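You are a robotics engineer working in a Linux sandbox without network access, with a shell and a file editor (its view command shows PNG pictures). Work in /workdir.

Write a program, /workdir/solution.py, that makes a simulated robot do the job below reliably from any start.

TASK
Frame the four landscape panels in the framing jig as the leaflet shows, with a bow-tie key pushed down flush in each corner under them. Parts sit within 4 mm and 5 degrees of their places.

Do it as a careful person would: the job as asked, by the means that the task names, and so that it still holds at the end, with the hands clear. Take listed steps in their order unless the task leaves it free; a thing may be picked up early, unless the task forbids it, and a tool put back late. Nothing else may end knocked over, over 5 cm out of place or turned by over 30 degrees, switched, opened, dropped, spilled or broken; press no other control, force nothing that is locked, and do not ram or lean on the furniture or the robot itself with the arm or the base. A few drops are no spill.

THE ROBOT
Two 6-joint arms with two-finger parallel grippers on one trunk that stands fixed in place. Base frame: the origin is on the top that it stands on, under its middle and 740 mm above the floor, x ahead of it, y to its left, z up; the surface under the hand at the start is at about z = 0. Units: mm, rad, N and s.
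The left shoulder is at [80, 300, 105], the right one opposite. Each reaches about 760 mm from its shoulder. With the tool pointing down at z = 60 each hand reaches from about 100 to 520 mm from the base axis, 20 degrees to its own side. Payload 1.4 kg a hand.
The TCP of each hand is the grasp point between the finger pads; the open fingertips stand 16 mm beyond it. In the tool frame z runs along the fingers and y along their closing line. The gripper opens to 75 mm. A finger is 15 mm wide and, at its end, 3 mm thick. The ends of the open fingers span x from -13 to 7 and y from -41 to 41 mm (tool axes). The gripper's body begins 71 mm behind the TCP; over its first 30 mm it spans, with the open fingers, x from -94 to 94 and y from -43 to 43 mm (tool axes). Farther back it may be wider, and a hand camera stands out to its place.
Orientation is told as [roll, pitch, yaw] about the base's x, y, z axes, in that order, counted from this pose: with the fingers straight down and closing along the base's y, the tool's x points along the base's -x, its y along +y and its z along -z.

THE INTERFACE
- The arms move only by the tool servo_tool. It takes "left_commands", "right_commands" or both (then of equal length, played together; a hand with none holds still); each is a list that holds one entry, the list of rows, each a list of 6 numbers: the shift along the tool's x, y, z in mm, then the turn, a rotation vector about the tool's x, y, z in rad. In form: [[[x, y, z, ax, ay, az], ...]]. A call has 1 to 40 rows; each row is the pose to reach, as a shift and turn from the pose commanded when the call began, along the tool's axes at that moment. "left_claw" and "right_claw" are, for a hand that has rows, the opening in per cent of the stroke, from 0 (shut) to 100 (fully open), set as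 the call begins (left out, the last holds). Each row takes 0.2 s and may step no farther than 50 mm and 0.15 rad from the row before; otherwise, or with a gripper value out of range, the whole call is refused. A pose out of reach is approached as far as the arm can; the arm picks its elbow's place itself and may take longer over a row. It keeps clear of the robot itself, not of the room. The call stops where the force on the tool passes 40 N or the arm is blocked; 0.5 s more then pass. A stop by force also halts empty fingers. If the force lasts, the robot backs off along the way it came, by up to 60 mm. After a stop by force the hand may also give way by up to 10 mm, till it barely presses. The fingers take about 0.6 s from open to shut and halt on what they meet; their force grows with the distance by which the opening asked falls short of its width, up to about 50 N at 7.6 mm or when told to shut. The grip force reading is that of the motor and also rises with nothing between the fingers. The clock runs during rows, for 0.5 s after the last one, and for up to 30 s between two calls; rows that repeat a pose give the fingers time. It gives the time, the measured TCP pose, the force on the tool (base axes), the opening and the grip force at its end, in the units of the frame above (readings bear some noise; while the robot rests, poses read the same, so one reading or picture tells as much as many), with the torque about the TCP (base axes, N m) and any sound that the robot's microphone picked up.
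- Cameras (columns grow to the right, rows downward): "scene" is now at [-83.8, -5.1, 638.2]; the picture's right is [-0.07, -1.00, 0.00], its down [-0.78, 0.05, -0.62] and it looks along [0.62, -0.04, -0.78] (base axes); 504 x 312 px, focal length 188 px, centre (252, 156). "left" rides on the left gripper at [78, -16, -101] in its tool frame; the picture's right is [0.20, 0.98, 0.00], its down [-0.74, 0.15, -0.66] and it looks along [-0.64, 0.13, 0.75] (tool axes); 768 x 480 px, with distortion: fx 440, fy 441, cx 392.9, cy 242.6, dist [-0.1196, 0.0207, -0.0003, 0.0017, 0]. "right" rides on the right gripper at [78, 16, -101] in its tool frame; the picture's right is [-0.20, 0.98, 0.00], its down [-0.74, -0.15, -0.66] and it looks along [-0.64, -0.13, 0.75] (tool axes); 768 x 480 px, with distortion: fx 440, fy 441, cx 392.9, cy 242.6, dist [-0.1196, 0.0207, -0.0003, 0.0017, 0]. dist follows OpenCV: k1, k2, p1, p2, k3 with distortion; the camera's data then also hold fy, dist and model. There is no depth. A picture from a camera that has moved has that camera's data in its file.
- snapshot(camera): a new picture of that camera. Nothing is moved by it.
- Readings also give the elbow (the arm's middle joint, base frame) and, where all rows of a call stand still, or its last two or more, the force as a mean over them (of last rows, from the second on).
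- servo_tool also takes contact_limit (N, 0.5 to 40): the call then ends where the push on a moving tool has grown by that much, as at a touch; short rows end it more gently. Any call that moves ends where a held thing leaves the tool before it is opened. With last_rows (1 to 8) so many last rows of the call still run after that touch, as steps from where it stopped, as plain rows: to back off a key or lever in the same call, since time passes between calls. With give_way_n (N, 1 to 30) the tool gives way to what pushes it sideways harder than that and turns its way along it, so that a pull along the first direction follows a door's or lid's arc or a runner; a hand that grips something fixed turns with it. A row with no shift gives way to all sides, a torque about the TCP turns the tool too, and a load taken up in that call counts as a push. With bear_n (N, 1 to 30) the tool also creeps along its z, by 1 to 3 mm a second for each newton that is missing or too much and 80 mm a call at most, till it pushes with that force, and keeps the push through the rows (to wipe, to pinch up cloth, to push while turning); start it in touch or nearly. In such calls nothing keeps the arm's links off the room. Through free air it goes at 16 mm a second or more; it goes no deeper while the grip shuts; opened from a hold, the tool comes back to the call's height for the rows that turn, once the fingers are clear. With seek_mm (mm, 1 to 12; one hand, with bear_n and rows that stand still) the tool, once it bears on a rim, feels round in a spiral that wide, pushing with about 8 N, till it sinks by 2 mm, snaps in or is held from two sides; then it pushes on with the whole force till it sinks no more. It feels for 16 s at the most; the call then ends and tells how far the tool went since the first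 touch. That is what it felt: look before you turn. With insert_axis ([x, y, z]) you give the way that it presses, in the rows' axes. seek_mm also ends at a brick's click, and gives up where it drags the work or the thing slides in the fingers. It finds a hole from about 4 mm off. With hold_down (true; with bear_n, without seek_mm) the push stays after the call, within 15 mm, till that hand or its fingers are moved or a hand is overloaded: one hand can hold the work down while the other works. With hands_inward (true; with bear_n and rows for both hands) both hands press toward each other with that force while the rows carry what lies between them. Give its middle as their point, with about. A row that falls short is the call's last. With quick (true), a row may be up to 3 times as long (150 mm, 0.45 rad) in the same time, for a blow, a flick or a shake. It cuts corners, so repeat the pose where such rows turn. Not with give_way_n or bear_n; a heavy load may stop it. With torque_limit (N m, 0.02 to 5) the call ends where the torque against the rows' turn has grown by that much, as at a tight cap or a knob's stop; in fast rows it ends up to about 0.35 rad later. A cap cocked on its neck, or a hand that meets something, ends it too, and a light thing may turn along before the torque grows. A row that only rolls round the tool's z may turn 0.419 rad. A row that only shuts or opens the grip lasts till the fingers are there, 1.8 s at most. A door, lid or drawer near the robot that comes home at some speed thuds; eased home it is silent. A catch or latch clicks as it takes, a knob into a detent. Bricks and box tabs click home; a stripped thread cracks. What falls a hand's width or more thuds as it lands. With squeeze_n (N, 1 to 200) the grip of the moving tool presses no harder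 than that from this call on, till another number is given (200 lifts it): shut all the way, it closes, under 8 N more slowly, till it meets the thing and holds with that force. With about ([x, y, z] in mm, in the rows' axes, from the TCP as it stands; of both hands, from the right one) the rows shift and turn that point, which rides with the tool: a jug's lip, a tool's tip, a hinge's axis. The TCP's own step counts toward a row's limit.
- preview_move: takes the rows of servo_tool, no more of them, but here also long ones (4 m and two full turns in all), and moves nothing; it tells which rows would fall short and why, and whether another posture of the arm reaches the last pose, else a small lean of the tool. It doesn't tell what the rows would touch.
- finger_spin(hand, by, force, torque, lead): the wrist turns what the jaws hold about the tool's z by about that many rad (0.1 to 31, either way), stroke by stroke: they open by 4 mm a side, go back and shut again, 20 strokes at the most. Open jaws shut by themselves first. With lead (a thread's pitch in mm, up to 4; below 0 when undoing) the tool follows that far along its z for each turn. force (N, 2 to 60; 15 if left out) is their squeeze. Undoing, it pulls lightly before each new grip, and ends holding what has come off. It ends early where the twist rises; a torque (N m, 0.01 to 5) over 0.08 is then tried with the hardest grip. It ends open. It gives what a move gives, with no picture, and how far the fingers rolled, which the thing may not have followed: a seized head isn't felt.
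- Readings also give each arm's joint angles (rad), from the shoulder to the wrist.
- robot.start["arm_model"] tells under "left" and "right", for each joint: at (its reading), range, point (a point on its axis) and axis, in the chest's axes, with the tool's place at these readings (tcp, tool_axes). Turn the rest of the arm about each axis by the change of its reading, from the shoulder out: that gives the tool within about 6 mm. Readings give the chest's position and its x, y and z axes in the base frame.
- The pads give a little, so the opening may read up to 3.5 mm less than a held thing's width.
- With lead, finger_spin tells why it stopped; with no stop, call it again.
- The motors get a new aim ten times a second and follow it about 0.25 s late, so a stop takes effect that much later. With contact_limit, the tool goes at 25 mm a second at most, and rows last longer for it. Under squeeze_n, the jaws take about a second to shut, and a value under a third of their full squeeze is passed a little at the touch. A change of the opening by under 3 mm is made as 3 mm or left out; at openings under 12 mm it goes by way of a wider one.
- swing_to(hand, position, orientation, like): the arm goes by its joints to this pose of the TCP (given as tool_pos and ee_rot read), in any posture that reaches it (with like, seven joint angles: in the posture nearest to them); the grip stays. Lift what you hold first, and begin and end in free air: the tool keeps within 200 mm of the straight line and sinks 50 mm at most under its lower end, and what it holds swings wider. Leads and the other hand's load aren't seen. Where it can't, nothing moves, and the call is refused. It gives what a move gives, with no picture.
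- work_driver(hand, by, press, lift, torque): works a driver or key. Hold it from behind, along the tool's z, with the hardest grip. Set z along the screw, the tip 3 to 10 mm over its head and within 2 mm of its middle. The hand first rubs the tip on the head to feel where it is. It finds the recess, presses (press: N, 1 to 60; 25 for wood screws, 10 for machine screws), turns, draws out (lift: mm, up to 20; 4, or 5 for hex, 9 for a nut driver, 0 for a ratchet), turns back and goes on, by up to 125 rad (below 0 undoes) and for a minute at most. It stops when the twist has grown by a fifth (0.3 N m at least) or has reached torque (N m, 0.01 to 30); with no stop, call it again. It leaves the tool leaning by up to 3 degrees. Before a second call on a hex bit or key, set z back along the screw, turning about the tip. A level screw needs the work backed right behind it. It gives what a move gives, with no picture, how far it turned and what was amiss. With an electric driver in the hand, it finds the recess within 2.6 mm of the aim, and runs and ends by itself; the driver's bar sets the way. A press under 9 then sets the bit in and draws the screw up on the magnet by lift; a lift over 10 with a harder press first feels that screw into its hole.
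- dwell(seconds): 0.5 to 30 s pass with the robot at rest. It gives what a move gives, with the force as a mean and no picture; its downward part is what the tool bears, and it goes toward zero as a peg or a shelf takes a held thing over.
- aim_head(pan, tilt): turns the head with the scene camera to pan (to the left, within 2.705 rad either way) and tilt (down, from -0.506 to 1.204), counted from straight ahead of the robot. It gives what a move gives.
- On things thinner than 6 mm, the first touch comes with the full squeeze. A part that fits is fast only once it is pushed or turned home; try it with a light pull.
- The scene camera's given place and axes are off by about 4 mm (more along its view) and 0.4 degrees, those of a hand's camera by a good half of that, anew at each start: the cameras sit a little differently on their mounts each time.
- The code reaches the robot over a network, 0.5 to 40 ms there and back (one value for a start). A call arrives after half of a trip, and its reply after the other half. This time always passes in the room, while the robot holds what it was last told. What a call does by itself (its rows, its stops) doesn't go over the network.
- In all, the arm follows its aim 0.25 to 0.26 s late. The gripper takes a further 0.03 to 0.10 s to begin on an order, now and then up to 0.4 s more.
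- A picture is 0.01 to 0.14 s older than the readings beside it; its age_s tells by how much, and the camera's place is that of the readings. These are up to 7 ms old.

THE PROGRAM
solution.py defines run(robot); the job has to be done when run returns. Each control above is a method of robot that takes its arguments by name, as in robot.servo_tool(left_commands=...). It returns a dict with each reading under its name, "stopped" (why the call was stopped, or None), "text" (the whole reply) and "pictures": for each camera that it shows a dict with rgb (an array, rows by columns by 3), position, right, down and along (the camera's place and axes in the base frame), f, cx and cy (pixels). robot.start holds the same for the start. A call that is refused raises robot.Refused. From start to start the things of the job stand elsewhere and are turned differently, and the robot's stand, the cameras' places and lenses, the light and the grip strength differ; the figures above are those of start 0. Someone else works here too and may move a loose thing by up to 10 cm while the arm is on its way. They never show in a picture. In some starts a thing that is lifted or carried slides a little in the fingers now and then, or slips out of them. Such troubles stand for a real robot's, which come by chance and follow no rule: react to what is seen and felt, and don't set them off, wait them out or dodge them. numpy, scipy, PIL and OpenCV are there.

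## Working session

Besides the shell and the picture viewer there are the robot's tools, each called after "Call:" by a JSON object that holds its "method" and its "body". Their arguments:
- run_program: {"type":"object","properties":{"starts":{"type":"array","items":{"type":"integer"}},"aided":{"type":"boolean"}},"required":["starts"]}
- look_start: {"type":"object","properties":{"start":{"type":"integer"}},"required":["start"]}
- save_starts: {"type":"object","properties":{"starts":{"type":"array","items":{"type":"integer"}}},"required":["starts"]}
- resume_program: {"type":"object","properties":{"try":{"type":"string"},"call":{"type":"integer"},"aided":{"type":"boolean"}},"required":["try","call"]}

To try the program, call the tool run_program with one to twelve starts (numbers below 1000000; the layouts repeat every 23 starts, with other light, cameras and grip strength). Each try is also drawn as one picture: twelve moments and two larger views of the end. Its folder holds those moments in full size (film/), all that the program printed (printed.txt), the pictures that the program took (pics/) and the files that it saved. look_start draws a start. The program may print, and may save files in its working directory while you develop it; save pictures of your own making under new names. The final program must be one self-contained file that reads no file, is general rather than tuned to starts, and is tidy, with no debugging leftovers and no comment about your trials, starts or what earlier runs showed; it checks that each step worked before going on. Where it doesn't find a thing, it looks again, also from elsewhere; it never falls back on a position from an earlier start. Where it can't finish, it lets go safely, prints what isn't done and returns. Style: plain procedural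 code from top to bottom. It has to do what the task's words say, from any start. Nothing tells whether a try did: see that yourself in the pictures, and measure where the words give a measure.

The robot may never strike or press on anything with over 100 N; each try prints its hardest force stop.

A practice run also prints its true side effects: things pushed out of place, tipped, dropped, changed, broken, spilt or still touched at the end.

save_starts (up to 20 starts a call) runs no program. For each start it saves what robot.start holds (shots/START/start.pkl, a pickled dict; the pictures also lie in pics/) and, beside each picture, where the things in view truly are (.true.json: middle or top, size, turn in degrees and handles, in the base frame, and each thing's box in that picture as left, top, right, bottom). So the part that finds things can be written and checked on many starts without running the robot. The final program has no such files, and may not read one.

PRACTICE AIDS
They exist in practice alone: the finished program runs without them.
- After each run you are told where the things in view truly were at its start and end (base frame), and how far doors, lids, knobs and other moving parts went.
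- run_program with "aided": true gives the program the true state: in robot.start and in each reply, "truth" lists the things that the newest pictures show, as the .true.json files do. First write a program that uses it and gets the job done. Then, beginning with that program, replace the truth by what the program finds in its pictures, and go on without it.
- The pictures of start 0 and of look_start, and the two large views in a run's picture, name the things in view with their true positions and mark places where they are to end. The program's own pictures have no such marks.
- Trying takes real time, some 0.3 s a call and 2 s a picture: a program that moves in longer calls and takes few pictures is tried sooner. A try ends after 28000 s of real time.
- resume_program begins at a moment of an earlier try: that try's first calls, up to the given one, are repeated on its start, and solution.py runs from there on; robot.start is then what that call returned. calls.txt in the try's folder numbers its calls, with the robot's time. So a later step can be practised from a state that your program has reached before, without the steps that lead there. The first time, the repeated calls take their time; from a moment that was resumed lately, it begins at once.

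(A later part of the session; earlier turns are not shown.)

```bash
cd /workdir && ls && wc -l src/*.py && cat build.sh && cat src/s1_geom.py
```

```text
build.sh
dev
pics
runs
shots
solution.py
src
start0
tab.py
  187 src/dbg.py
  310 src/s1_geom.py
  247 src/s2_vis.py
  264 src/s3_world.py
  233 src/s4_move.py
  162 src/s5_plan.py
  159 src/s6_find.py
  132 src/s7_hands.py
  186 src/s8_task.py
 1880 total
#!/bin/bash
cd /workdir; cat src/s[1-9]_*.py > /tmp/core.py
if [ "$1" = final ]; then cp /tmp/core.py solution.py; else cat /tmp/core.py src/dbg.py $@ > solution.py; fi
python3 -c "exec(open('/workdir/solution.py').read())" && wc -l solution.py
"""Frame four landscape panels: rails into the jig, bow-tie keys into the corners, panels onto the pegs.

Parts are found by fitting their known shapes to the pictures. The same fits calibrate the arms and
steer every pick and placement. Units are mm and rad; a pose is a 4 x 4 matrix in the base frame.
"""
import itertools

import numpy as np
from PIL import Image, ImageDraw
from scipy import ndimage
from scipy.spatial import ConvexHull
from scipy.spatial.transform import Rotation

# ---------------------------------------------------------------- poses

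UP = np.array([0.0, 0.0, 1.0])
DOWNWARD = np.diag([-1.0, 1.0, -1.0])


def unit(vector):
    return np.asarray(vector) / (np.linalg.norm(vector) + 1e-30)


def turn(vector):
    angle = np.linalg.norm(vector)
    x, y, z = unit(vector)
    cross = np.array([[0, -z, y], [z, 0, -x], [-y, x, 0]])
    return np.eye(3) + np.sin(angle) * cross + (1 - np.cos(angle)) * cross @ cross


def turn_of(matrix):
    return Rotation.from_matrix(matrix[:3, :3]).as_rotvec()


def pose(position=(0, 0, 0), rotation=np.eye(3)):
    result = np.eye(4)
    result[:3, :3], result[:3, 3] = rotation, position
    return result


def level(x, y, z, yaw=0.0):
    return pose([x, y, z], turn(UP * yaw))


def inverse(frame):
    return pose(-frame[:3, :3].T @ frame[:3, 3], frame[:3, :3].T)


def apply(frame, points):
    return np.asarray(points) @ frame[:3, :3].T + frame[:3, 3]


def yaw_of(frame):
    return np.arctan2(frame[1, 0] - frame[0, 1], frame[0, 0] + frame[1, 1])


def tilt_of(frame):
    return np.arccos(np.clip(frame[2, 2], -1, 1))


def wrap(angle):
    return (angle + np.pi) % (2 * np.pi) - np.pi


def moved(frame, shift=(0, 0, 0), twist=(0, 0, 0), about=None):
    """The frame turned about a point (its own origin if none is given) and shifted, in base axes."""
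    about = frame[:3, 3] if about is None else about
    rotation = turn(twist)
    return pose(about + shift - rotation @ about, rotation) @ frame


def change(start, end):
    """The shift and twist that take one frame to another."""
    return np.r_[end[:3, 3] - start[:3, 3], turn_of(end[:3, :3] @ start[:3, :3].T)]


def distance(a, b):
    return np.linalg.norm(a[:3, 3] - b[:3, 3])


# ---------------------------------------------------------------- arm kinematics

SIDE = {'left': 1, 'right': -1}
JOINT_LOW = np.array([-2.583, -1.536, 0.035, -1.536, 0.035, -2.059])
JOINT_HIGH = np.array([3.019, 2.059, 3.054, 1.536, 3.107, 2.059])


def arm_base(hand):
    return np.array([60.0, 300 * SIDE[hand], 0])


def chain(hand, joints):
    """The tool pose, and a point and the direction of every joint axis."""
    side = SIDE[hand]
    points = arm_base(hand) + [[0, 0, 0], [20, 0, 105], [20, 0, 369], [-40, 0, 614], [-40, 0, 688], [-40, 0, 688]]
    axes = np.array([[0, 0, -side], [0, 1, 0], [0, 1, 0], [0, 1, 0], [-side, 0, 0], [0, 1, 0.0]])
    frame = np.eye(4)
    for i, angle in enumerate(joints):
        rotation = turn(axes[i] * angle)
        step = pose(points[i] - rotation @ points[i], rotation)
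        points[i], axes[i] = apply(frame, points[i]), frame[:3, :3] @ axes[i]
        frame = frame @ step
    return frame @ pose([64, 133.7 * side, 688], [[1, 0, 0], [0, 0, -side], [0, side, 0]]), points, axes


def forward(hand, joints):
    return chain(hand, joints)[0]


def wrist_of(tool):
    return apply(tool, [-44, 0, -166.3])


def joints_for(hand, tool):
    """Joint angles for a tool pose, or None if it is beyond reach."""
    side, x_axis, z_axis = SIDE[hand], tool[:3, 0], tool[:3, 2]
    wrist = wrist_of(tool) - arm_base(hand)
    azimuth = np.arctan2(wrist[1], wrist[0])
    outward = np.array([np.cos(azimuth), np.sin(azimuth), 0])
    swing = np.arccos(np.clip(-side * (z_axis[1] * outward[0] - z_axis[0] * outward[1]), -1, 1))
    slope = np.arctan2(z_axis @ outward, z_axis[2]) % (2 * np.pi)
    out, high = np.hypot(*wrist[:2]) - 20 - 74 * np.sin(slope), wrist[2] - 105 - 74 * np.cos(slope)
    upper, lower = 264, np.hypot(60, 245)
    cosine = (out ** 2 + high ** 2 - upper ** 2 - lower ** 2) / (2 * upper * lower)
    if abs(cosine) > 1:
        return None
    bend = np.arccos(cosine)
    shoulder = np.arctan2(out, high) - np.arctan2(lower * np.sin(bend), upper + lower * cosine)
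    elbow = bend + np.arctan2(60, 245)
    hinge = np.cos(slope) * outward - np.sin(slope) * UP
    roll = -side * np.arctan2(-hinge @ tool[:3, 1], hinge @ x_axis)
    return np.array([-side * azimuth, shoulder, elbow, slope - shoulder - elbow, swing, roll])


def reserve(hand, tool):
    """How far the pose is from a joint limit or a stretched elbow; negative when out of reach."""
    joints = joints_for(hand, tool)
    if joints is None:
        return -1.0
    return min((joints - JOINT_LOW).min(), (JOINT_HIGH - joints).min(), (joints[2] - 0.45) / 2)


def tool_pose(position, yaw, pitch=0.0):
    return pose(position, turn(UP * yaw) @ turn([0, pitch, 0]) @ DOWNWARD)


# ---------------------------------------------------------------- shapes

PLATE_TOP, BOARD_TOP, LEDGE_TOP, RAIL_TOP, PANEL_TOP, KEY_TOP = 13.6, 9.0, 18.0, 36.0, 24.0, 15.0
RAIL_HALF = {'long': 143.0, 'short': 98.0}
WALL, NOTCH_AT = 9.8, 43.6
FINGER_TIP = 15.0
PANEL_ORDER = ('green', 'yellow', 'orange', 'blue')
PANEL_PITCH = 62.0
SUPPORTS = ('jig', 'board')
PATCHES = {  # place along the panel, half width and colour of each patch of its picture
    'green': [(-64, 22, (50, 105, 52)), (-26, 22, (95, 155, 68)), (14, 22, (180, 212, 150)), (66, 22, (180, 210, 152))],
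    'yellow': [(-68, 22, (150, 130, 40)), (-30, 22, (210, 168, 40)), (52, 7, (215, 115, 55)), (24, 22, (235, 224, 145))],
    'orange': [(-62, 22, (135, 50, 35)), (-10, 22, (212, 122, 50)), (42, 7, (165, 48, 45)), (67, 22, (228, 180, 135))],
    'blue': [(-68, 22, (58, 86, 148)), (-40, 22, (103, 153, 208)), (0, 12, (226, 232, 240)), (66, 22, (168, 196, 224))],
}
RAIL_COLOUR, BLOCK_COLOUR = (138, 93, 45), (195, 160, 118)
PLATE_COLOUR, BOARD_COLOUR, KEY_COLOUR = (68, 70, 74), (72, 96, 84), (22, 22, 22)


def ring_of(points):
    return list(zip(points, np.roll(points, -1, axis=0)))


def lifted(outline, z):
    return np.c_[np.array(outline, float), np.full(len(outline), z)]


def prism(outline, low, high):
    return np.r_[lifted(outline, low), lifted(outline, high)]


def prism_edges(corners):
    low, high = np.split(corners, 2)
    return ring_of(low) + ring_of(high) + list(zip(low, high))


def box(x, y, low, high):
    return prism([(x, y), (-x, y), (-x, -y), (x, -y)], low, high)


def planes_of(solids):
    """Face equations of convex solids, padded to one array."""
    faces = [np.unique(ConvexHull(solid).equations.round(5), axis=0) for solid in solids]
    most = max(map(len, faces))
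    return np.array([face[np.arange(most) % len(face)] for face in faces])


def placed_planes(shape, frame):
    return shape['planes'] @ inverse(frame)


def gap_to(planes, points):
    """Roughly the distance of each point from the nearest solid; negative inside."""
    return (planes[..., :3] @ points.T + planes[..., 3:]).max(1).min(0)


def hidden(planes, eye, points, slack=0.25):
    """Which points are hidden from the eye by one of the solids."""
    at_eye = (planes[..., :3] @ eye + planes[..., 3] + slack)[..., None]
    at_point = planes[..., :3] @ points.T + planes[..., 3:] + slack
    share = at_eye / np.where(at_eye == at_point, 1e-9, at_eye - at_point)
    enter = np.where(at_eye > 0, np.where(at_point > 0, 2, share), 0).max(1)
    leave = np.where((at_eye <= 0) & (at_point > 0), share, 1).min(1)
    return (enter < leave).any(0)


def scatter(corners, count, margin=0.0):
    low, high = corners.min(0) - margin, corners.max(0) + margin
    return low + (high - low) * (np.arange(1, count + 1)[:, None] * [0.8191725, 0.6710436, 0.5497005] % 1)


def make_shape(solids, edges, paint, margin):
    """Solids and edges, points of known colour, and points just outside that should not have it."""
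    planes, corners = planes_of(solids), np.vstack(solids)
    inside = np.vstack([points for points, _ in paint])
    tint = np.concatenate([np.full(len(points), i) for i, (points, _) in enumerate(paint)])
    around = scatter(corners, 20000, margin)
    gap = gap_to(planes, around)
    around = around[(gap > margin / 5) & (gap < margin) & (around[:, 2] > 0) & (around[:, 2] < corners[:, 2].max())][:300]
    nearest = np.linalg.norm(around[:, None] - inside, axis=2).argmin(1)
    return dict(solids=solids, planes=planes, corners=corners, edges=np.array(edges, float), inside=inside, around=around,
                colours=[colour for _, colour in paint], inside_tint=tint, around_tint=tint[nearest])


def filling(solids, count):
    points = scatter(np.vstack(solids), 20000)
    return points[gap_to(planes_of(solids), points) < -0.3][:count]


def rim(x, y, z, count):
    points = scatter(box(x - 2, y - 2, z, z), 10 * count)
    return points[(abs(points[:, 0]) > x - 14) | (abs(points[:, 1]) > y - 14)][:count]


def jig_shape():
    profile = [(0, PLATE_TOP), (11.5, PLATE_TOP), (11.5, 26), (2.4, 26), (0, 20)]
    blocks = []
    for sx, sy in itertools.product((1, -1), repeat=2):
        blocks.append(np.array([(sx * x, sy * (99.3 + out), z) for x in (103.4, 139.5) for out, z in profile]))
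        blocks.append(np.array([(sx * (144.3 + out), sy * y, z) for y in (58.4, 94.5) for out, z in profile]))
    plate = box(162, 117, 0, PLATE_TOP)
    edges = ring_of(plate[4:]) + [edge for block in blocks for edge in prism_edges(block)]
    dark = rim(162, 117, PLATE_TOP, 300)
    dark = dark[gap_to(planes_of(blocks), dark) > 5][:120]
    wood = np.vstack([filling([block], 14) for block in blocks])
    return make_shape([plate] + blocks, edges, [(dark, PLATE_COLOUR), (wood, BLOCK_COLOUR)], 10)


def board_shape():
    slab = box(145, 155, 0, BOARD_TOP)
    return make_shape([slab], ring_of(slab[4:]), [(rim(145, 155, BOARD_TOP, 200), BOARD_COLOUR)], 12)


def rail_shape(half):
    """A mitred rail along x: the wall at y = -24, the ledge inward of it, half a bow-tie notch at each end."""
    def notch(end):
        steps = [(-4.5, 0), (-7.47, 12.25), (7.47, 12.25), (4.5, 0)]
        return [(end * (half - (NOTCH_AT + along + deep) / 2 ** 0.5), -24 + (NOTCH_AT + along - deep) / 2 ** 0.5)
                for along, deep in steps]
    inner, right, left = WALL - 24, notch(1), notch(-1)
    wall = [(half, -24), (half - WALL, inner), (WALL - half, inner), (-half, -24)]
    foot = [(half, -24), (half - 48, 24), (48 - half, 24), (-half, -24)]
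    ledge = [wall[1]] + right + foot[1:3] + left[::-1] + [wall[2]]
    edges = ring_of(lifted(wall, RAIL_TOP)) + ring_of(lifted(ledge, LEDGE_TOP)) + ring_of(lifted(foot, 0))
    for outline, low, high in [(wall[::3], 0, RAIL_TOP), (wall[1:3], LEDGE_TOP, RAIL_TOP),
                               (foot[1:3], 0, LEDGE_TOP), (right + left, 3, LEDGE_TOP)]:
        edges += list(zip(lifted(outline, low), lifted(outline, high)))
    parts = [[(right[1][0], inner), right[1], right[2], (right[2][0], 24), (left[2][0], 24), left[2], left[1], (left[1][0], inner)]]
    for cut, near, far in ((right, wall[1], foot[1]), (left, wall[2], foot[2])):
        parts += [[near, cut[0], cut[1], (cut[1][0], inner)], [cut[2], cut[3], far, (cut[2][0], 24)]]
    solids = [prism(wall, 0, RAIL_TOP), prism(foot, 0, 3)] + [prism(part, 0, LEDGE_TOP) for part in parts]
    return make_shape(solids, edges, [(filling(solids, 200), RAIL_COLOUR)], 8)


def key_shape():
    """The bow-tie key as it shows in pictures, where its rounded edges make it a little smaller than it is."""
    outline, low, high = [(11.88, 6.8), (0, 3.8), (-11.88, 6.8), (-11.88, -6.8), (0, -3.8), (11.88, -6.8)], 0.25, KEY_TOP - 0.25
    solids = [prism(outline[1:5], low, high), prism(outline[4:] + outline[:2], low, high)]
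    return make_shape(solids, prism_edges(prism(outline, low, high)), [(filling(solids, 150), KEY_COLOUR)], 5)


def panel_shape(patches):
    """A panel along y, with its sun toward +y."""
    slab = box(25, 76, 0, PANEL_TOP)
    paint = [(scatter(box(half, 7, PANEL_TOP, PANEL_TOP), 2 * half + 6) + [0, y, 0], colour) for y, half, colour in patches]
    return make_shape([slab], prism_edges(slab), paint, 8)


def finger_solids(width):
    """Both fingers in the tool frame at this opening, each in three tapering pieces."""
    sections = [(14, 6.1, -5.8, -0.15, 2.85), (-12.7, 6.2, -29.4, 0.7, 7.6), (-55, 6.4, -65.5, 3.4, 25.2), (-80, 6.4, -94, 3.4, 26)]
    solids = []
    for side in (1, -1):
        cuts = np.array([[(front, inner, z), (front, outer, z), (back, inner + 3, z), (back, inner, z)]
                         for z, front, back, inner, outer in sections])
        cuts[..., 1] = side * (cuts[..., 1] + width / 2)
        solids += [cuts[i:i + 2].reshape(-1, 3) for i in range(3)]
    return solids


SHAPES = dict(jig=jig_shape(), board=board_shape(), key=key_shape(),
              **{kind: rail_shape(half) for kind, half in RAIL_HALF.items()},
              **{kind: panel_shape(patches) for kind, patches in PATCHES.items()})
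```

```bash
cd /workdir && cat src/s2_vis.py src/s3_world.py
```

```text
# ---------------------------------------------------------------- pictures

def project(view, points):
    """Pixels and depths of base-frame points."""
    local = (points - view['pose'][:3, 3].astype(points.dtype)) @ view['pose'][:3, :3].astype(points.dtype)
    depth = np.maximum(local[..., 2], 1)
    x, y = local[..., 0] / depth, local[..., 1] / depth
    k1, k2, p1, p2, _ = view['dist']
    r2 = np.minimum(x * x + y * y, 3)
    gain = 1 + r2 * (k1 + r2 * k2)
    x, y = x * gain + 2 * p1 * x * y + p2 * (r2 + 2 * x * x), y * gain + 2 * p2 * x * y + p1 * (r2 + 2 * y * y)
    return np.stack([view['fx'] * x + view['cx'], view['fy'] * y + view['cy']], -1), depth


def cell_of(view, pixels):
    """Flat pixel indices; whatever lies outside lands on the border, which is never open."""
    rows, columns = view['open'].shape
    pixels = (pixels + 0.5).astype(np.int32)
    return np.clip(pixels[..., 1], 0, rows - 1) * columns + np.clip(pixels[..., 0], 0, columns - 1)


def in_sight(view, points):
    return view['open'].ravel()[cell_of(view, project(view, points)[0])]


def sample(image, pixels):
    rows, columns = image.shape[:2]
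    x, y = np.clip(pixels[..., 0], 0, columns - 1.01), np.clip(pixels[..., 1], 0, rows - 1.01)
    index = y.astype(int) * columns + x.astype(int)
    a, b = (x % 1)[..., None].astype(np.float32), (y % 1)[..., None].astype(np.float32)
    flat = image.reshape(rows * columns, -1)
    top = flat[index] * (1 - a) + flat[index + 1] * a
    return top + (flat[index + columns] * (1 - a) + flat[index + columns + 1] * a - top) * b


def white_of(rgb):
    """The colour of the table, which is the brightest grey thing that fills much of a picture."""
    pixels = rgb[::4, ::4].reshape(-1, 3).astype(float)
    grey = pixels[np.ptp(np.log(pixels + 8), axis=1) < 0.3]
    return np.median(grey[grey.sum(1) >= np.percentile(grey.sum(1), 65)], axis=0)


def tone_of(rgb):
    logs = np.log(np.asarray(rgb, np.float32) + 10)
    return logs[..., 0] - logs[..., 1], logs[..., 2] - logs[..., 1], logs[..., 1]


def make_view(picture, camera_pose, white):
    image = ndimage.gaussian_filter(picture['rgb'].astype(np.float32), (0.6, 0.6, 0))
    opened = np.zeros(image.shape[:2], bool)
    opened[3:-3, 3:-3] = True
    return dict(image=image, tone=tone_of(image * (200 / white)), open=opened, maps={}, pose=camera_pose,
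                fx=float(picture['f']), fy=float(picture.get('fy', picture['f'])), cx=float(picture['cx']),
                cy=float(picture['cy']), dist=[float(k) for k in picture.get('dist', [0] * 5)])


def given_pose(picture):
    left, _, right = np.linalg.svd(np.array([picture['right'], picture['down'], picture['along']]).T)
    return pose(picture['position'], left @ right)


def cover(view, solids, margin):
    """Closes the parts of the picture that show these convex solids."""
    mask = Image.new('L', view['open'].shape[::-1])
    for solid in solids:
        pixels, depth = project(view, solid)
        if depth.min() > 15:
            outline = [tuple(p) for p in pixels[ConvexHull(pixels, qhull_options='QJ').vertices].tolist()]
            ImageDraw.Draw(mask).polygon(outline, fill=1)
    view['open'] = view['open'] & (ndimage.maximum_filter(np.array(mask), 2 * margin + 1) == 0)


def likeness(view, colour):
    """For every pixel, from 0 to 1, how much it looks like this colour in some light."""
    if colour not in view['maps']:
        red, blue, light = (seen - wanted for seen, wanted in zip(view['tone'], tone_of(colour)))
        hue = np.array(tone_of(colour)[:2])
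        strength = np.linalg.norm(hue)
        a, b = hue / strength if strength > 0 else (1, 0)
        if colour == KEY_COLOUR:
            light = np.maximum(light, 0) * 0.8
        misfit = (((red * a + blue * b) / (0.11 + 0.3 * strength)) ** 2
                  + ((blue * a - red * b) / (0.11 + 0.04 * strength)) ** 2 + (light / 0.6) ** 2)
        view['maps'][colour] = np.exp(-misfit / 2).ravel().astype(np.float32)
    return view['maps'][colour]


def colour_match(view, shape, frame, shifts, screens=None):
    """For each shift, how well the colours fit the shape there, and how much of it is in sight."""
    eye, count = view['pose'][:3, 3], len(shape['inside'])
    points = apply(frame, np.r_[shape['inside'], shape['around']])
    keep = np.r_[np.ones(count, bool), ~hidden(placed_planes(shape, frame), eye, 2 * points[count:] - eye, -1)]
    if screens is not None:
        keep &= ~hidden(screens, eye, points)
    cells = cell_of(view, project(view, (points[keep] + shifts[:, None]).astype(np.float32))[0])
    tints = np.r_[shape['inside_tint'], shape['around_tint']][keep]
    alike = np.zeros(cells.shape, np.float32)
    for i, colour in enumerate(shape['colours']):
        alike[:, tints == i] = likeness(view, colour)[cells[:, tints == i]]
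    seen, inner = view['open'].ravel()[cells], keep[:count].sum()
    means = [(alike[:, part] * seen[:, part]).sum(1) / (seen[:, part].sum(1) + 6) for part in (slice(inner), slice(inner, None))]
    return means[0] - 0.8 * means[1], seen[:, :inner].sum(1) / count


def grid(span, step):
    ticks = np.arange(-round(span / step), round(span / step) + 1) * step
    return np.array([(x, y, 0) for x in ticks for y in ticks], float)


def scan(view, shape, frame, span, swing, screens=None):
    """The pose within this span and swing about the vertical at which the colours fit best, and that fit."""
    size = np.ptp(shape['corners'], axis=0).max()
    for step, pull in ((span / 6, 0.04), (span / 18, 0.01)):
        shifts, found = grid(span, step), []
        turns = int(np.ceil(swing / min(0.3, 3.5 * step / size)))
        for yaw in np.linspace(-swing, swing, 2 * turns + 1):
            turned = moved(frame, twist=UP * yaw)
            match, share = colour_match(view, shape, turned, shifts, screens)
            merit = match * np.sqrt(np.minimum(share + 0.3, 1)) - pull * ((shifts ** 2).sum(1) / span ** 2 + (yaw / (swing + 0.1)) ** 2)
            best = merit.argmax()
            found.append((merit[best], match[best], moved(turned, shifts[best])))
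        _, match, frame = max(found, key=lambda entry: entry[0])
        span, swing = step, swing / max(turns, 1)
    return frame, match


def edge_points(view, edges, screens, spacing=4.0):
    """Points on the visible stretches of these base-frame edges, a few pixels apart, with their directions."""
    ends, depth = project(view, edges)
    lengths = np.linalg.norm(edges[:, 1] - edges[:, 0], axis=1)
    extent = np.where(depth.min(1) > 30, np.linalg.norm(ends[:, 1] - ends[:, 0], axis=1), 600)
    counts = np.minimum((extent - 3) / spacing, 6 + extent / (2.5 * spacing)).clip(0, 70).astype(int)
    index = np.repeat(np.arange(len(edges)), counts)
    share = (np.arange(len(index)) - np.repeat(np.cumsum(counts) - counts, counts) + 1) / (counts[index] + 1)
    span = edges[index, 1] - edges[index, 0]
    points, directions = edges[index, 0] + span * share[:, None], span / lengths[index, None]
    keep = in_sight(view, points) & (project(view, points)[1] > 30)
    keep[keep] = ~hidden(screens, view['pose'][:3, 3], points[keep])
    return points[keep], directions[keep]


def edge_frames(view, points, directions):
    """For points on edges: their pixels, the directions along and across, and the pixels moved across per mm."""
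    pixels = project(view, points)[0]
    slopes = np.stack([(project(view, points + 0.1 * axis)[0] - pixels) / 0.1 for axis in np.eye(3)], -1)
    along = np.einsum('nij,nj->ni', slopes, directions)
    along /= np.linalg.norm(along, axis=1, keepdims=True) + 1e-9
    across = along[:, ::-1] * [-1, 1]
    return pixels, along, across, np.einsum('ni,nij->nj', across, slopes)


def edge_offsets(view, points, directions, reach):
    """How far across each model edge the picture's edge lies, how clear it is, and the pixels per mm of motion."""
    pixels, along, across, slopes = edge_frames(view, points, directions)
    steps = np.arange(-reach - 1.4, reach + 1.41, 0.7)
    line = pixels[:, None] + steps[:, None] * across[:, None]
    profile = sum(sample(view['image'], line + side * along[:, None]) for side in (-1.5, 0, 1.5)) / 3
    slope = np.linalg.norm(profile[:, 2:] - profile[:, :-2], axis=2)
    clear = slope[:, 1:-1] * 8 / np.sqrt(profile[:, 2:-2].mean(2) + 10)
    peaks = (slope[:, 1:-1] >= slope[:, :-2]) & (slope[:, 1:-1] > slope[:, 2:]) & view['open'].ravel()[cell_of(view, line[:, 2:-2])]
    merit = peaks * (np.minimum(clear, 14) + 0.05 * clear) * np.exp(-(steps[2:-2] / reach) ** 2)
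    row, best = np.arange(len(points)), merit.argmax(1)
    before, peak, after = (slope[row, best + i] for i in range(3))
    offsets = steps[best + 2] + 0.35 * np.clip((before - after) / np.minimum(before - 2 * peak + after, -1e-6), -1, 1)
    return offsets, peaks[row, best] * np.clip((clear[row, best] - 2) / 7, 0, 1), slopes


def stack_planes(groups):
    most = max(group.shape[1] for group in groups)
    return np.concatenate([group[:, np.arange(most) % group.shape[1]] for group in groups])


def screens_for(thing, others):
    """The solids that can hide a thing. Loose parts are taken a little larger, so that touching edges are left out."""
    groups = [placed_planes(other['shape'], other['pose']) - [0, 0, 0, 0 if other['kind'] in SUPPORTS else 1.7]
              for other in others if other is not thing and other['kind'] != 'board']
    return stack_planes(groups + [np.array([[[0, 0, 0, 1.0]]])])


def visible_edges(view, thing, others):
    screens = stack_planes([placed_planes(thing['shape'], thing['pose']), screens_for(thing, others)])
    return edge_points(view, apply(thing['pose'], thing['shape']['edges']), screens)


def fit_edges(view, things, priors, covariance, others=(), reaches=(7, 5, 4, 3, 2, 2)):
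    """Moves the camera and the things, as far as the covariance about their priors allows, until the edges agree."""
    stiffness = np.linalg.inv(covariance + 1e-10 * np.eye(len(covariance)))
    for count, reach in enumerate(reaches):
        if count % 3 == 0:
            local = []
            for thing in things:
                points, directions = visible_edges(view, thing, others)
                local.append((apply(inverse(thing['pose']), points), directions @ thing['pose'][:3, :3]))
            owner = np.concatenate([np.full(len(points), i) for i, (points, _) in enumerate(local)])
        frames = [view['pose']] + [thing['pose'] for thing in things]
        points = np.vstack([apply(frame, own[0]) for frame, own in zip(frames[1:], local)])
        directions = np.vstack([own[1] @ frame[:3, :3].T for frame, own in zip(frames[1:], local)])
        offsets, clear, slopes = edge_offsets(view, points, directions, reach)
        design = np.zeros((len(points), len(frames), 6))
        for i, frame in enumerate(frames):
            mine = owner == i - 1 if i else slice(None)
            design[mine, i] = np.c_[slopes[mine], np.cross(points[mine] - frame[:3, 3], slopes[mine])] * (1 if i else -1)
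        design = design.reshape(len(points), len(covariance))
        pull = stiffness @ np.concatenate([change(frame, prior) for frame, prior in zip(frames, priors)])
        misses = offsets
        for _ in range(4):
            weights = clear / (1 + (misses / (0.25 * reach)) ** 2) ** 1.5
            information = (design.T * weights) @ design + stiffness
            step = np.linalg.solve(information, (design.T * weights) @ offsets + pull)
            misses = offsets - design @ step
        frames = [moved(frame, own[:3], own[3:]) for frame, own in zip(frames, step.reshape(-1, 6))]
        view['pose'] = frames[0]
        for thing, frame in zip(things, frames[1:]):
            thing['pose'] = frame
    for i, thing in enumerate(things):
        agree, own = (clear * (abs(misses) < 1))[owner == i], slopes[owner == i]
        bearing = abs(own @ thing['pose'][:3, :2]) / (np.linalg.norm(own, axis=1, keepdims=True) + 1e-9)
        thing['support'], thing['agreement'] = agree.sum(), agree.sum() / (len(agree) + 5)
        thing['weakest'] = ((agree @ bearing + 2) / (bearing.sum(0) + 3)).min()
    return np.linalg.inv(information)


def slip_of(view, thing, others, span):
    """The shift along the thing's own x and y at which it fits the picture clearly better; mostly there is none."""
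    points, directions = visible_edges(view, thing, others)
    _, along, across, slopes = edge_frames(view, points, directions)
    steps, slip = np.arange(-span, span + 0.1, 0.6), np.zeros(3)
    for axis in thing['pose'][:3, :2].T:
        bearing = abs(slopes @ axis) / (np.linalg.norm(slopes, axis=1) + 1e-9)
        keep, shifts = bearing > 0.2, steps[:, None] * axis + slip
        pixels = project(view, points[keep] + shifts[:, None])[0]
        sides = [sample(view['image'], pixels + side * way[keep]) for way in (across, along) for side in (1, -1)]
        contrast = np.linalg.norm(sides[0] - sides[1], axis=2) - np.linalg.norm(sides[2] - sides[3], axis=2)
        clear = np.clip((contrast * 6 / np.sqrt(sides[0].mean(2) + 10) - 2) / 9, 0, 1)
        weights = bearing[keep] * view['open'].ravel()[cell_of(view, pixels)]
        merit = (clear * weights).sum(1) / (weights.sum(1) + 6) - 0.03 * (steps / span) ** 2
        merit += colour_match(view, thing['shape'], thing['pose'], shifts, screens_for(thing, others))[0]
        if merit.max() > merit[abs(steps) < 1].max() + 0.08:
            slip = shifts[merit.argmax()]
    return slip


def fit_alone(view, thing, give, others=(), reaches=(7, 5, 4, 3, 2, 2)):
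    """Fits one thing with the camera held still."""
    fit_edges(dict(view), [thing], [view['pose'], thing['pose']], np.diag(np.r_[np.zeros(6), give] ** 2), others, reaches)


# ---------------------------------------------------------------- what is known about the arms and the parts

ARMS, THINGS, STATE = {}, [], {}
ARM_DOUBT = np.array([0.015, 0.02, 0.02, 0.025, 0.025, 0.06, 3, 3, 2])
PLAY = np.array([1.2, 1.2, 1.0, 0.005, 0.005, 0.004])
KEY_SIZE_DOUBT = 0.025
WORK_AREA = (20, 530, -720, 520)


class Trouble(Exception):
    """A step did not go as planned."""


def camera_mount(hand):
    side = SIDE[hand]
    axes = [[0.2028 * side, -0.7385, -0.6430], [0.9792, 0.1530 * side, 0.1332 * side], [0, -0.6566, 0.7542]]
    return pose([78.3, -16 * side, -100.3], Rotation.from_matrix(axes).as_matrix())


def read_pose(reply, hand):
    return pose(reply[hand + '_tool_pos'], Rotation.from_euler('xyz', reply[hand + '_ee_rot']).as_matrix() @ DOWNWARD)


def note_reading(reply):
    for hand, arm in ARMS.items():
        if hand + '_tool_pos' in reply:
            joints = joints_for(hand, read_pose(reply, hand))
            arm['joints'] = np.delete(reply[hand + '_joint angles'], 2) if joints is None else joints
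            arm['width'], arm['squeeze'] = reply[hand + '_grip_width'], reply[hand + '_finger_force']


def begin(robot):
    """Each arm has nine errors to be learnt: six joint offsets and a shift of its base."""
    THINGS.clear()
    STATE.update(covariance=np.diag(np.r_[ARM_DOUBT, ARM_DOUBT] ** 2), white={})
    for i, hand in enumerate(SIDE):
        ARMS[hand] = dict(slot=np.arange(9) + 9 * i, errors=np.zeros(9), local=np.eye(4), mount=camera_mount(hand),
                          command=read_pose(robot.start, hand), lag=np.zeros(6), held=None, parked=False)
    note_reading(robot.start)


def tool_of(hand):
    """Where the tool truly is: the reading, the learnt errors and what the last picture showed beyond them."""
    arm = ARMS[hand]
    return arm['local'] @ moved(forward(hand, arm['joints'] + arm['errors'][:6]), arm['errors'][6:])


def motor_joints(hand, tool):
    """The readings at which the tool is truly at this pose."""
    arm = ARMS[hand]
    joints = joints_for(hand, moved(inverse(arm['local']) @ tool, -arm['errors'][6:]))
    if joints is None:
        raise Trouble('a pose is out of reach')
    return joints - arm['errors'][:6]


def add_thing(kind, frame, doubt):
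    size = len(STATE['covariance'])
    STATE['covariance'] = np.pad(STATE['covariance'], (0, 6))
    THINGS.append(dict(kind=kind, shape=SHAPES[kind], slot=np.arange(6) + size, placed=False))
    put(THINGS[-1], frame, doubt)
    return THINGS[-1]


def put(thing, frame, doubt):
    """Believes the thing to be at this pose, this surely, whatever was believed before."""
    slot, covariance = thing['slot'], STATE['covariance']
    covariance[slot], covariance[:, slot] = 0, 0
    covariance[slot, slot] = np.square(doubt)
    thing['pose'] = frame


def loosen(thing, doubt):
    STATE['covariance'][thing['slot'], thing['slot']] += np.square(doubt)


def forget(thing):
    THINGS[:] = [other for other in THINGS if other is not thing]


def resting(*kinds):
    held = [arm['held'] for arm in ARMS.values()]
    return [thing for thing in THINGS if (not kinds or thing['kind'] in kinds) and all(thing is not other for other in held)]


def solids_of(thing):
    return [apply(thing['pose'], solid) for solid in thing['shape']['solids']]


def middle_of(thing):
    corners = thing['shape']['corners']
    return apply(thing['pose'], (corners.min(0) + corners.max(0)) / 2)


def floor_at(points):
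    """The height of the table, a board or the jig's plate under each point."""
    heights = np.zeros(len(points))
    for thing in resting(*SUPPORTS):
        top = thing['shape']['solids'][0].max(0)
        heights[(abs(apply(inverse(thing['pose']), points)[:, :2]) < top[:2]).all(1)] = top[2]
    return heights


def robot_solids(own=None):
    """Rough blocks around the post and the arms; of a camera's own arm only the base."""
    def link(a, b, radius):
        ball = radius * scatter(box(1, 1, -1, 1), 40)
        ball *= radius / np.linalg.norm(ball, axis=1, keepdims=True)
        return [np.r_[ball + a + (b - a) * i / 4, ball + a + (b - a) * (i + 1) / 4] for i in range(4)]
    solids = link(np.array([0.0, 0, 10]), np.array([-10.0, 0, 60]), 60) + link(np.array([-10.0, 0, 60]), np.array([-110.0, 0, 330]), 42)
    for hand, arm in ARMS.items():
        tool, points, _ = chain(hand, arm['joints'])
        solids += [box(46, 110, 0, 12) + arm_base(hand)] + link(points[0], points[1], 54)
        if hand != own:
            neck = apply(tool, [0, 0, -90])
            solids += link(points[1], points[2], 36) + link(points[2], points[3], 48) + link(points[3], points[4], 45)
            solids += link(points[4], neck, 45) + link(apply(tool, [-70, 0, -90]), apply(tool, [85, 0, -105]), 45)
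            solids += [apply(tool, solid) for solid in finger_solids(arm['width'])]
    return solids


def white_for(camera, picture):
    """The camera's colour cast is taken once, from a picture that shows much of the table."""
    return STATE['white'].setdefault(camera, white_of(picture['rgb']))


def scene_view(picture):
    view = make_view(picture, given_pose(picture), white_of(picture['rgb']))
    cover(view, robot_solids(), 1)
    return view


def calibrate_mount(robot, hand):
    """Finds where the camera sits on the hand from the outline of the open fingers."""
    picture = robot.snapshot(camera=hand)['pictures'][hand]
    solids = finger_solids(ARMS[hand]['width'])
    edges = [(piece[i], piece[i + 4]) for piece in solids[:2] + solids[3:5] for i in (1, 3)]
    edges += [(piece[0], piece[i]) for piece in solids[::3] for i in (1, 3)]
    fingers = dict(shape=dict(planes=planes_of(solids), edges=np.array(edges)), pose=np.eye(4))
    view = make_view(picture, camera_mount(hand), white_for(hand, picture))
    view['open'][385:] = False
    dark = STATE['white'][hand].mean() * 0.42
    outline = dict(view, image=view['image'].max(2, keepdims=True).clip(dark, 1.4 * dark))
    doubt = np.diag(np.r_[4, 4, 4, 0.004, 0.004, 0.004, np.zeros(6)] ** 2)
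    fit_edges(outline, [fingers], [camera_mount(hand), np.eye(4)], doubt, reaches=(30, 22, 15, 10, 6, 4))
    view['pose'] = outline['pose']
    fit_edges(view, [fingers], [camera_mount(hand), np.eye(4)], doubt, reaches=(4, 3, 2, 2))
    ARMS[hand]['mount'] = view['pose']
    return fingers['agreement'] > 0.6


def hand_view(robot, hand):
    """A new picture with the robot masked out. A held part is measured in the hand, then masked too."""
    arm = ARMS[hand]
    picture = robot.snapshot(camera=hand)['pictures'][hand]
    view = make_view(picture, arm['mount'], white_for(hand, picture))
    view['open'][400:] = False
    cover(view, finger_solids(arm['width']), 3)
    if arm['held'] is not None:
        measure_grip(view, arm['held'])
        cover(view, [apply(arm['held']['grip'], solid) for solid in arm['held']['shape']['solids']], 3)
    view['pose'] = tool_of(hand) @ arm['mount']
    cover(view, robot_solids(hand), 3)
    return view


def measure_grip(view, thing):
    """Updates the pose of a held part in the tool frame. It can only slide and swing between the pads.

    A key is too small for the picture to tell its distance or its swing."""
    give, best = np.diag(np.r_[np.zeros(6), 1.0, 0.5, 1.0, 0.02, 0.04, 0.015] ** 2), None
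    if thing['kind'] == 'key':
        ray = unit((thing['grip'][:3, 3] - view['pose'][:3, 3]) * [1, 0, 1])
        give[6:9, 6:9] -= np.outer(ray, ray)
        give[9:, 9:] /= 100
    for slide, sink in ((0, 0), (3, 0), (-3, 0), (0, 3), (-3, 4), (3, 4)):
        trial = dict(thing, pose=moved(thing['grip'], [slide, 0, sink]))
        fit_edges(dict(view), [trial], [view['pose'], thing['grip']], give)
        if best is None or trial['support'] > 1.15 * best['support']:
            best = trial
        if best['agreement'] > 0.7:
            break
    thing['agreement'] = best['agreement']
    if best['agreement'] > 0.35:
        thing['grip'] = best['pose']


def match_of(view, thing):
    match, share = colour_match(view, thing['shape'], thing['pose'], np.zeros((1, 3)), screens_for(thing, resting()))
    return match[0], share[0]


def update(view, hand, wanted=()):
    """Fits the camera and all things in sight to one picture and folds the result into the beliefs."""
    arm, things = ARMS[hand], resting()
    tool, points, axes = chain(hand, arm['joints'] + arm['errors'][:6])
    expected = moved(tool, arm['errors'][6:]) @ arm['mount']
    for thing in things:
        thing['seen'] = False
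        loosen(thing, np.array([1, 1, 0.1, 0.001, 0.001, 0.008]) * (0.03 if thing['kind'] == 'jig' else 0.4))
    before = {id(thing): thing['pose'] for thing in things}
    camera_rows = np.zeros((6, len(STATE['covariance'])))
    camera_rows[:, arm['slot']] = np.c_[np.c_[np.cross(axes, expected[:3, 3] - points), axes].T, np.eye(6, 3)]
    sighted = [thing for thing in things if match_of(view, thing)[1] > 0.12
               and (np.linalg.norm(middle_of(thing) - view['pose'][:3, 3]) < 420 or thing['kind'] in SUPPORTS)]
    for attempt in range(5):
        if not sighted:
            return
        rows = np.vstack([camera_rows] + [np.eye(camera_rows.shape[1])[thing['slot']] for thing in sighted])
        prior = rows @ STATE['covariance'] @ rows.T
        prior[:6, :6] += np.diag(PLAY ** 2)
        for i, thing in enumerate(sighted):
            blur = KEY_SIZE_DOUBT * (thing['pose'][:3, 3] - expected[:3, 3]) * (thing['kind'] == 'key')
            prior[6 * i + 6:6 * i + 9, 6 * i + 6:6 * i + 9] += np.outer(blur, blur)
        if attempt == 0:
            for i, thing in enumerate(sighted):
                line_up(view, thing, prior[np.ix_(*[np.r_[:6, 6 * i + 6:6 * i + 12]] * 2)], any(thing is other for other in wanted))
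        priors = [expected] + [before[id(thing)] for thing in sighted]
        posterior = fit_edges(view, sighted, priors, prior, things)
        slips = [slip_of(view, thing, things, 9 if thing['kind'] == 'key' else 24) if attempt < 2 and thing['weakest'] < 0.8
                 else np.zeros(3) for thing in sighted]
        for thing, slip in zip(sighted, slips):
            thing['pose'] = moved(thing['pose'], slip)
            loosen(thing, np.r_[slip, 0, 0, np.linalg.norm(slip) / 300] * (0.3 if thing['kind'] == 'jig' else 1))
        if np.any(slips):
            continue
        poor = [thing for thing in sighted if min(thing['agreement'], thing['weakest']) < 0.55 or match_of(view, thing)[0] < 0.12]
        if not poor:
            break
        for thing in sighted if attempt == 4 else poor:
            thing['pose'] = before[id(thing)]
        sighted = [thing for thing in sighted if all(thing is not other for other in poor)]
    else:
        return
    frames = [view['pose']] + [thing['pose'] for thing in sighted]
    gain = STATE['covariance'] @ rows.T @ np.linalg.inv(prior + 1e-10 * np.eye(len(prior)))
    step = gain @ np.concatenate([change(a, b) for a, b in zip(priors, frames)])
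    STATE['covariance'] -= gain @ (prior - posterior) @ gain.T
    for thing in things:
        thing['pose'] = moved(before[id(thing)], step[thing['slot'][:3]], step[thing['slot'][3:]])
    for other in ARMS.values():
        other['errors'] += step[other['slot']]
    for thing in sighted:
        thing['seen'] = True
    arm['local'] = np.eye(4)
    arm['local'] = view['pose'] @ inverse(tool_of(hand) @ arm['mount'])


def line_up(view, thing, covariance, wanted):
    """Shifts a thing onto its colours in the picture, unless its place there is known well enough already."""
    lever = thing['pose'][:3, 3] - view['pose'][:3, 3]
    relative = np.c_[-np.eye(6), np.eye(6)]
    relative[:3, 3:6] = np.cross(np.eye(3), lever)
    doubt = np.sqrt(np.diag(relative @ covariance @ relative.T))
    if wanted or doubt[:2].max() > 3:
        span, swing = np.clip(2.5 * doubt[:2].max(), 6, 24), np.clip(2.5 * doubt[5], 0.03, 0.4)
        thing['pose'] = scan(view, thing['shape'], thing['pose'], span, swing, screens_for(thing, resting()))[0]


def look(robot, hand, *wanted):
    view = hand_view(robot, hand)
    update(view, hand, wanted)
    return view
```

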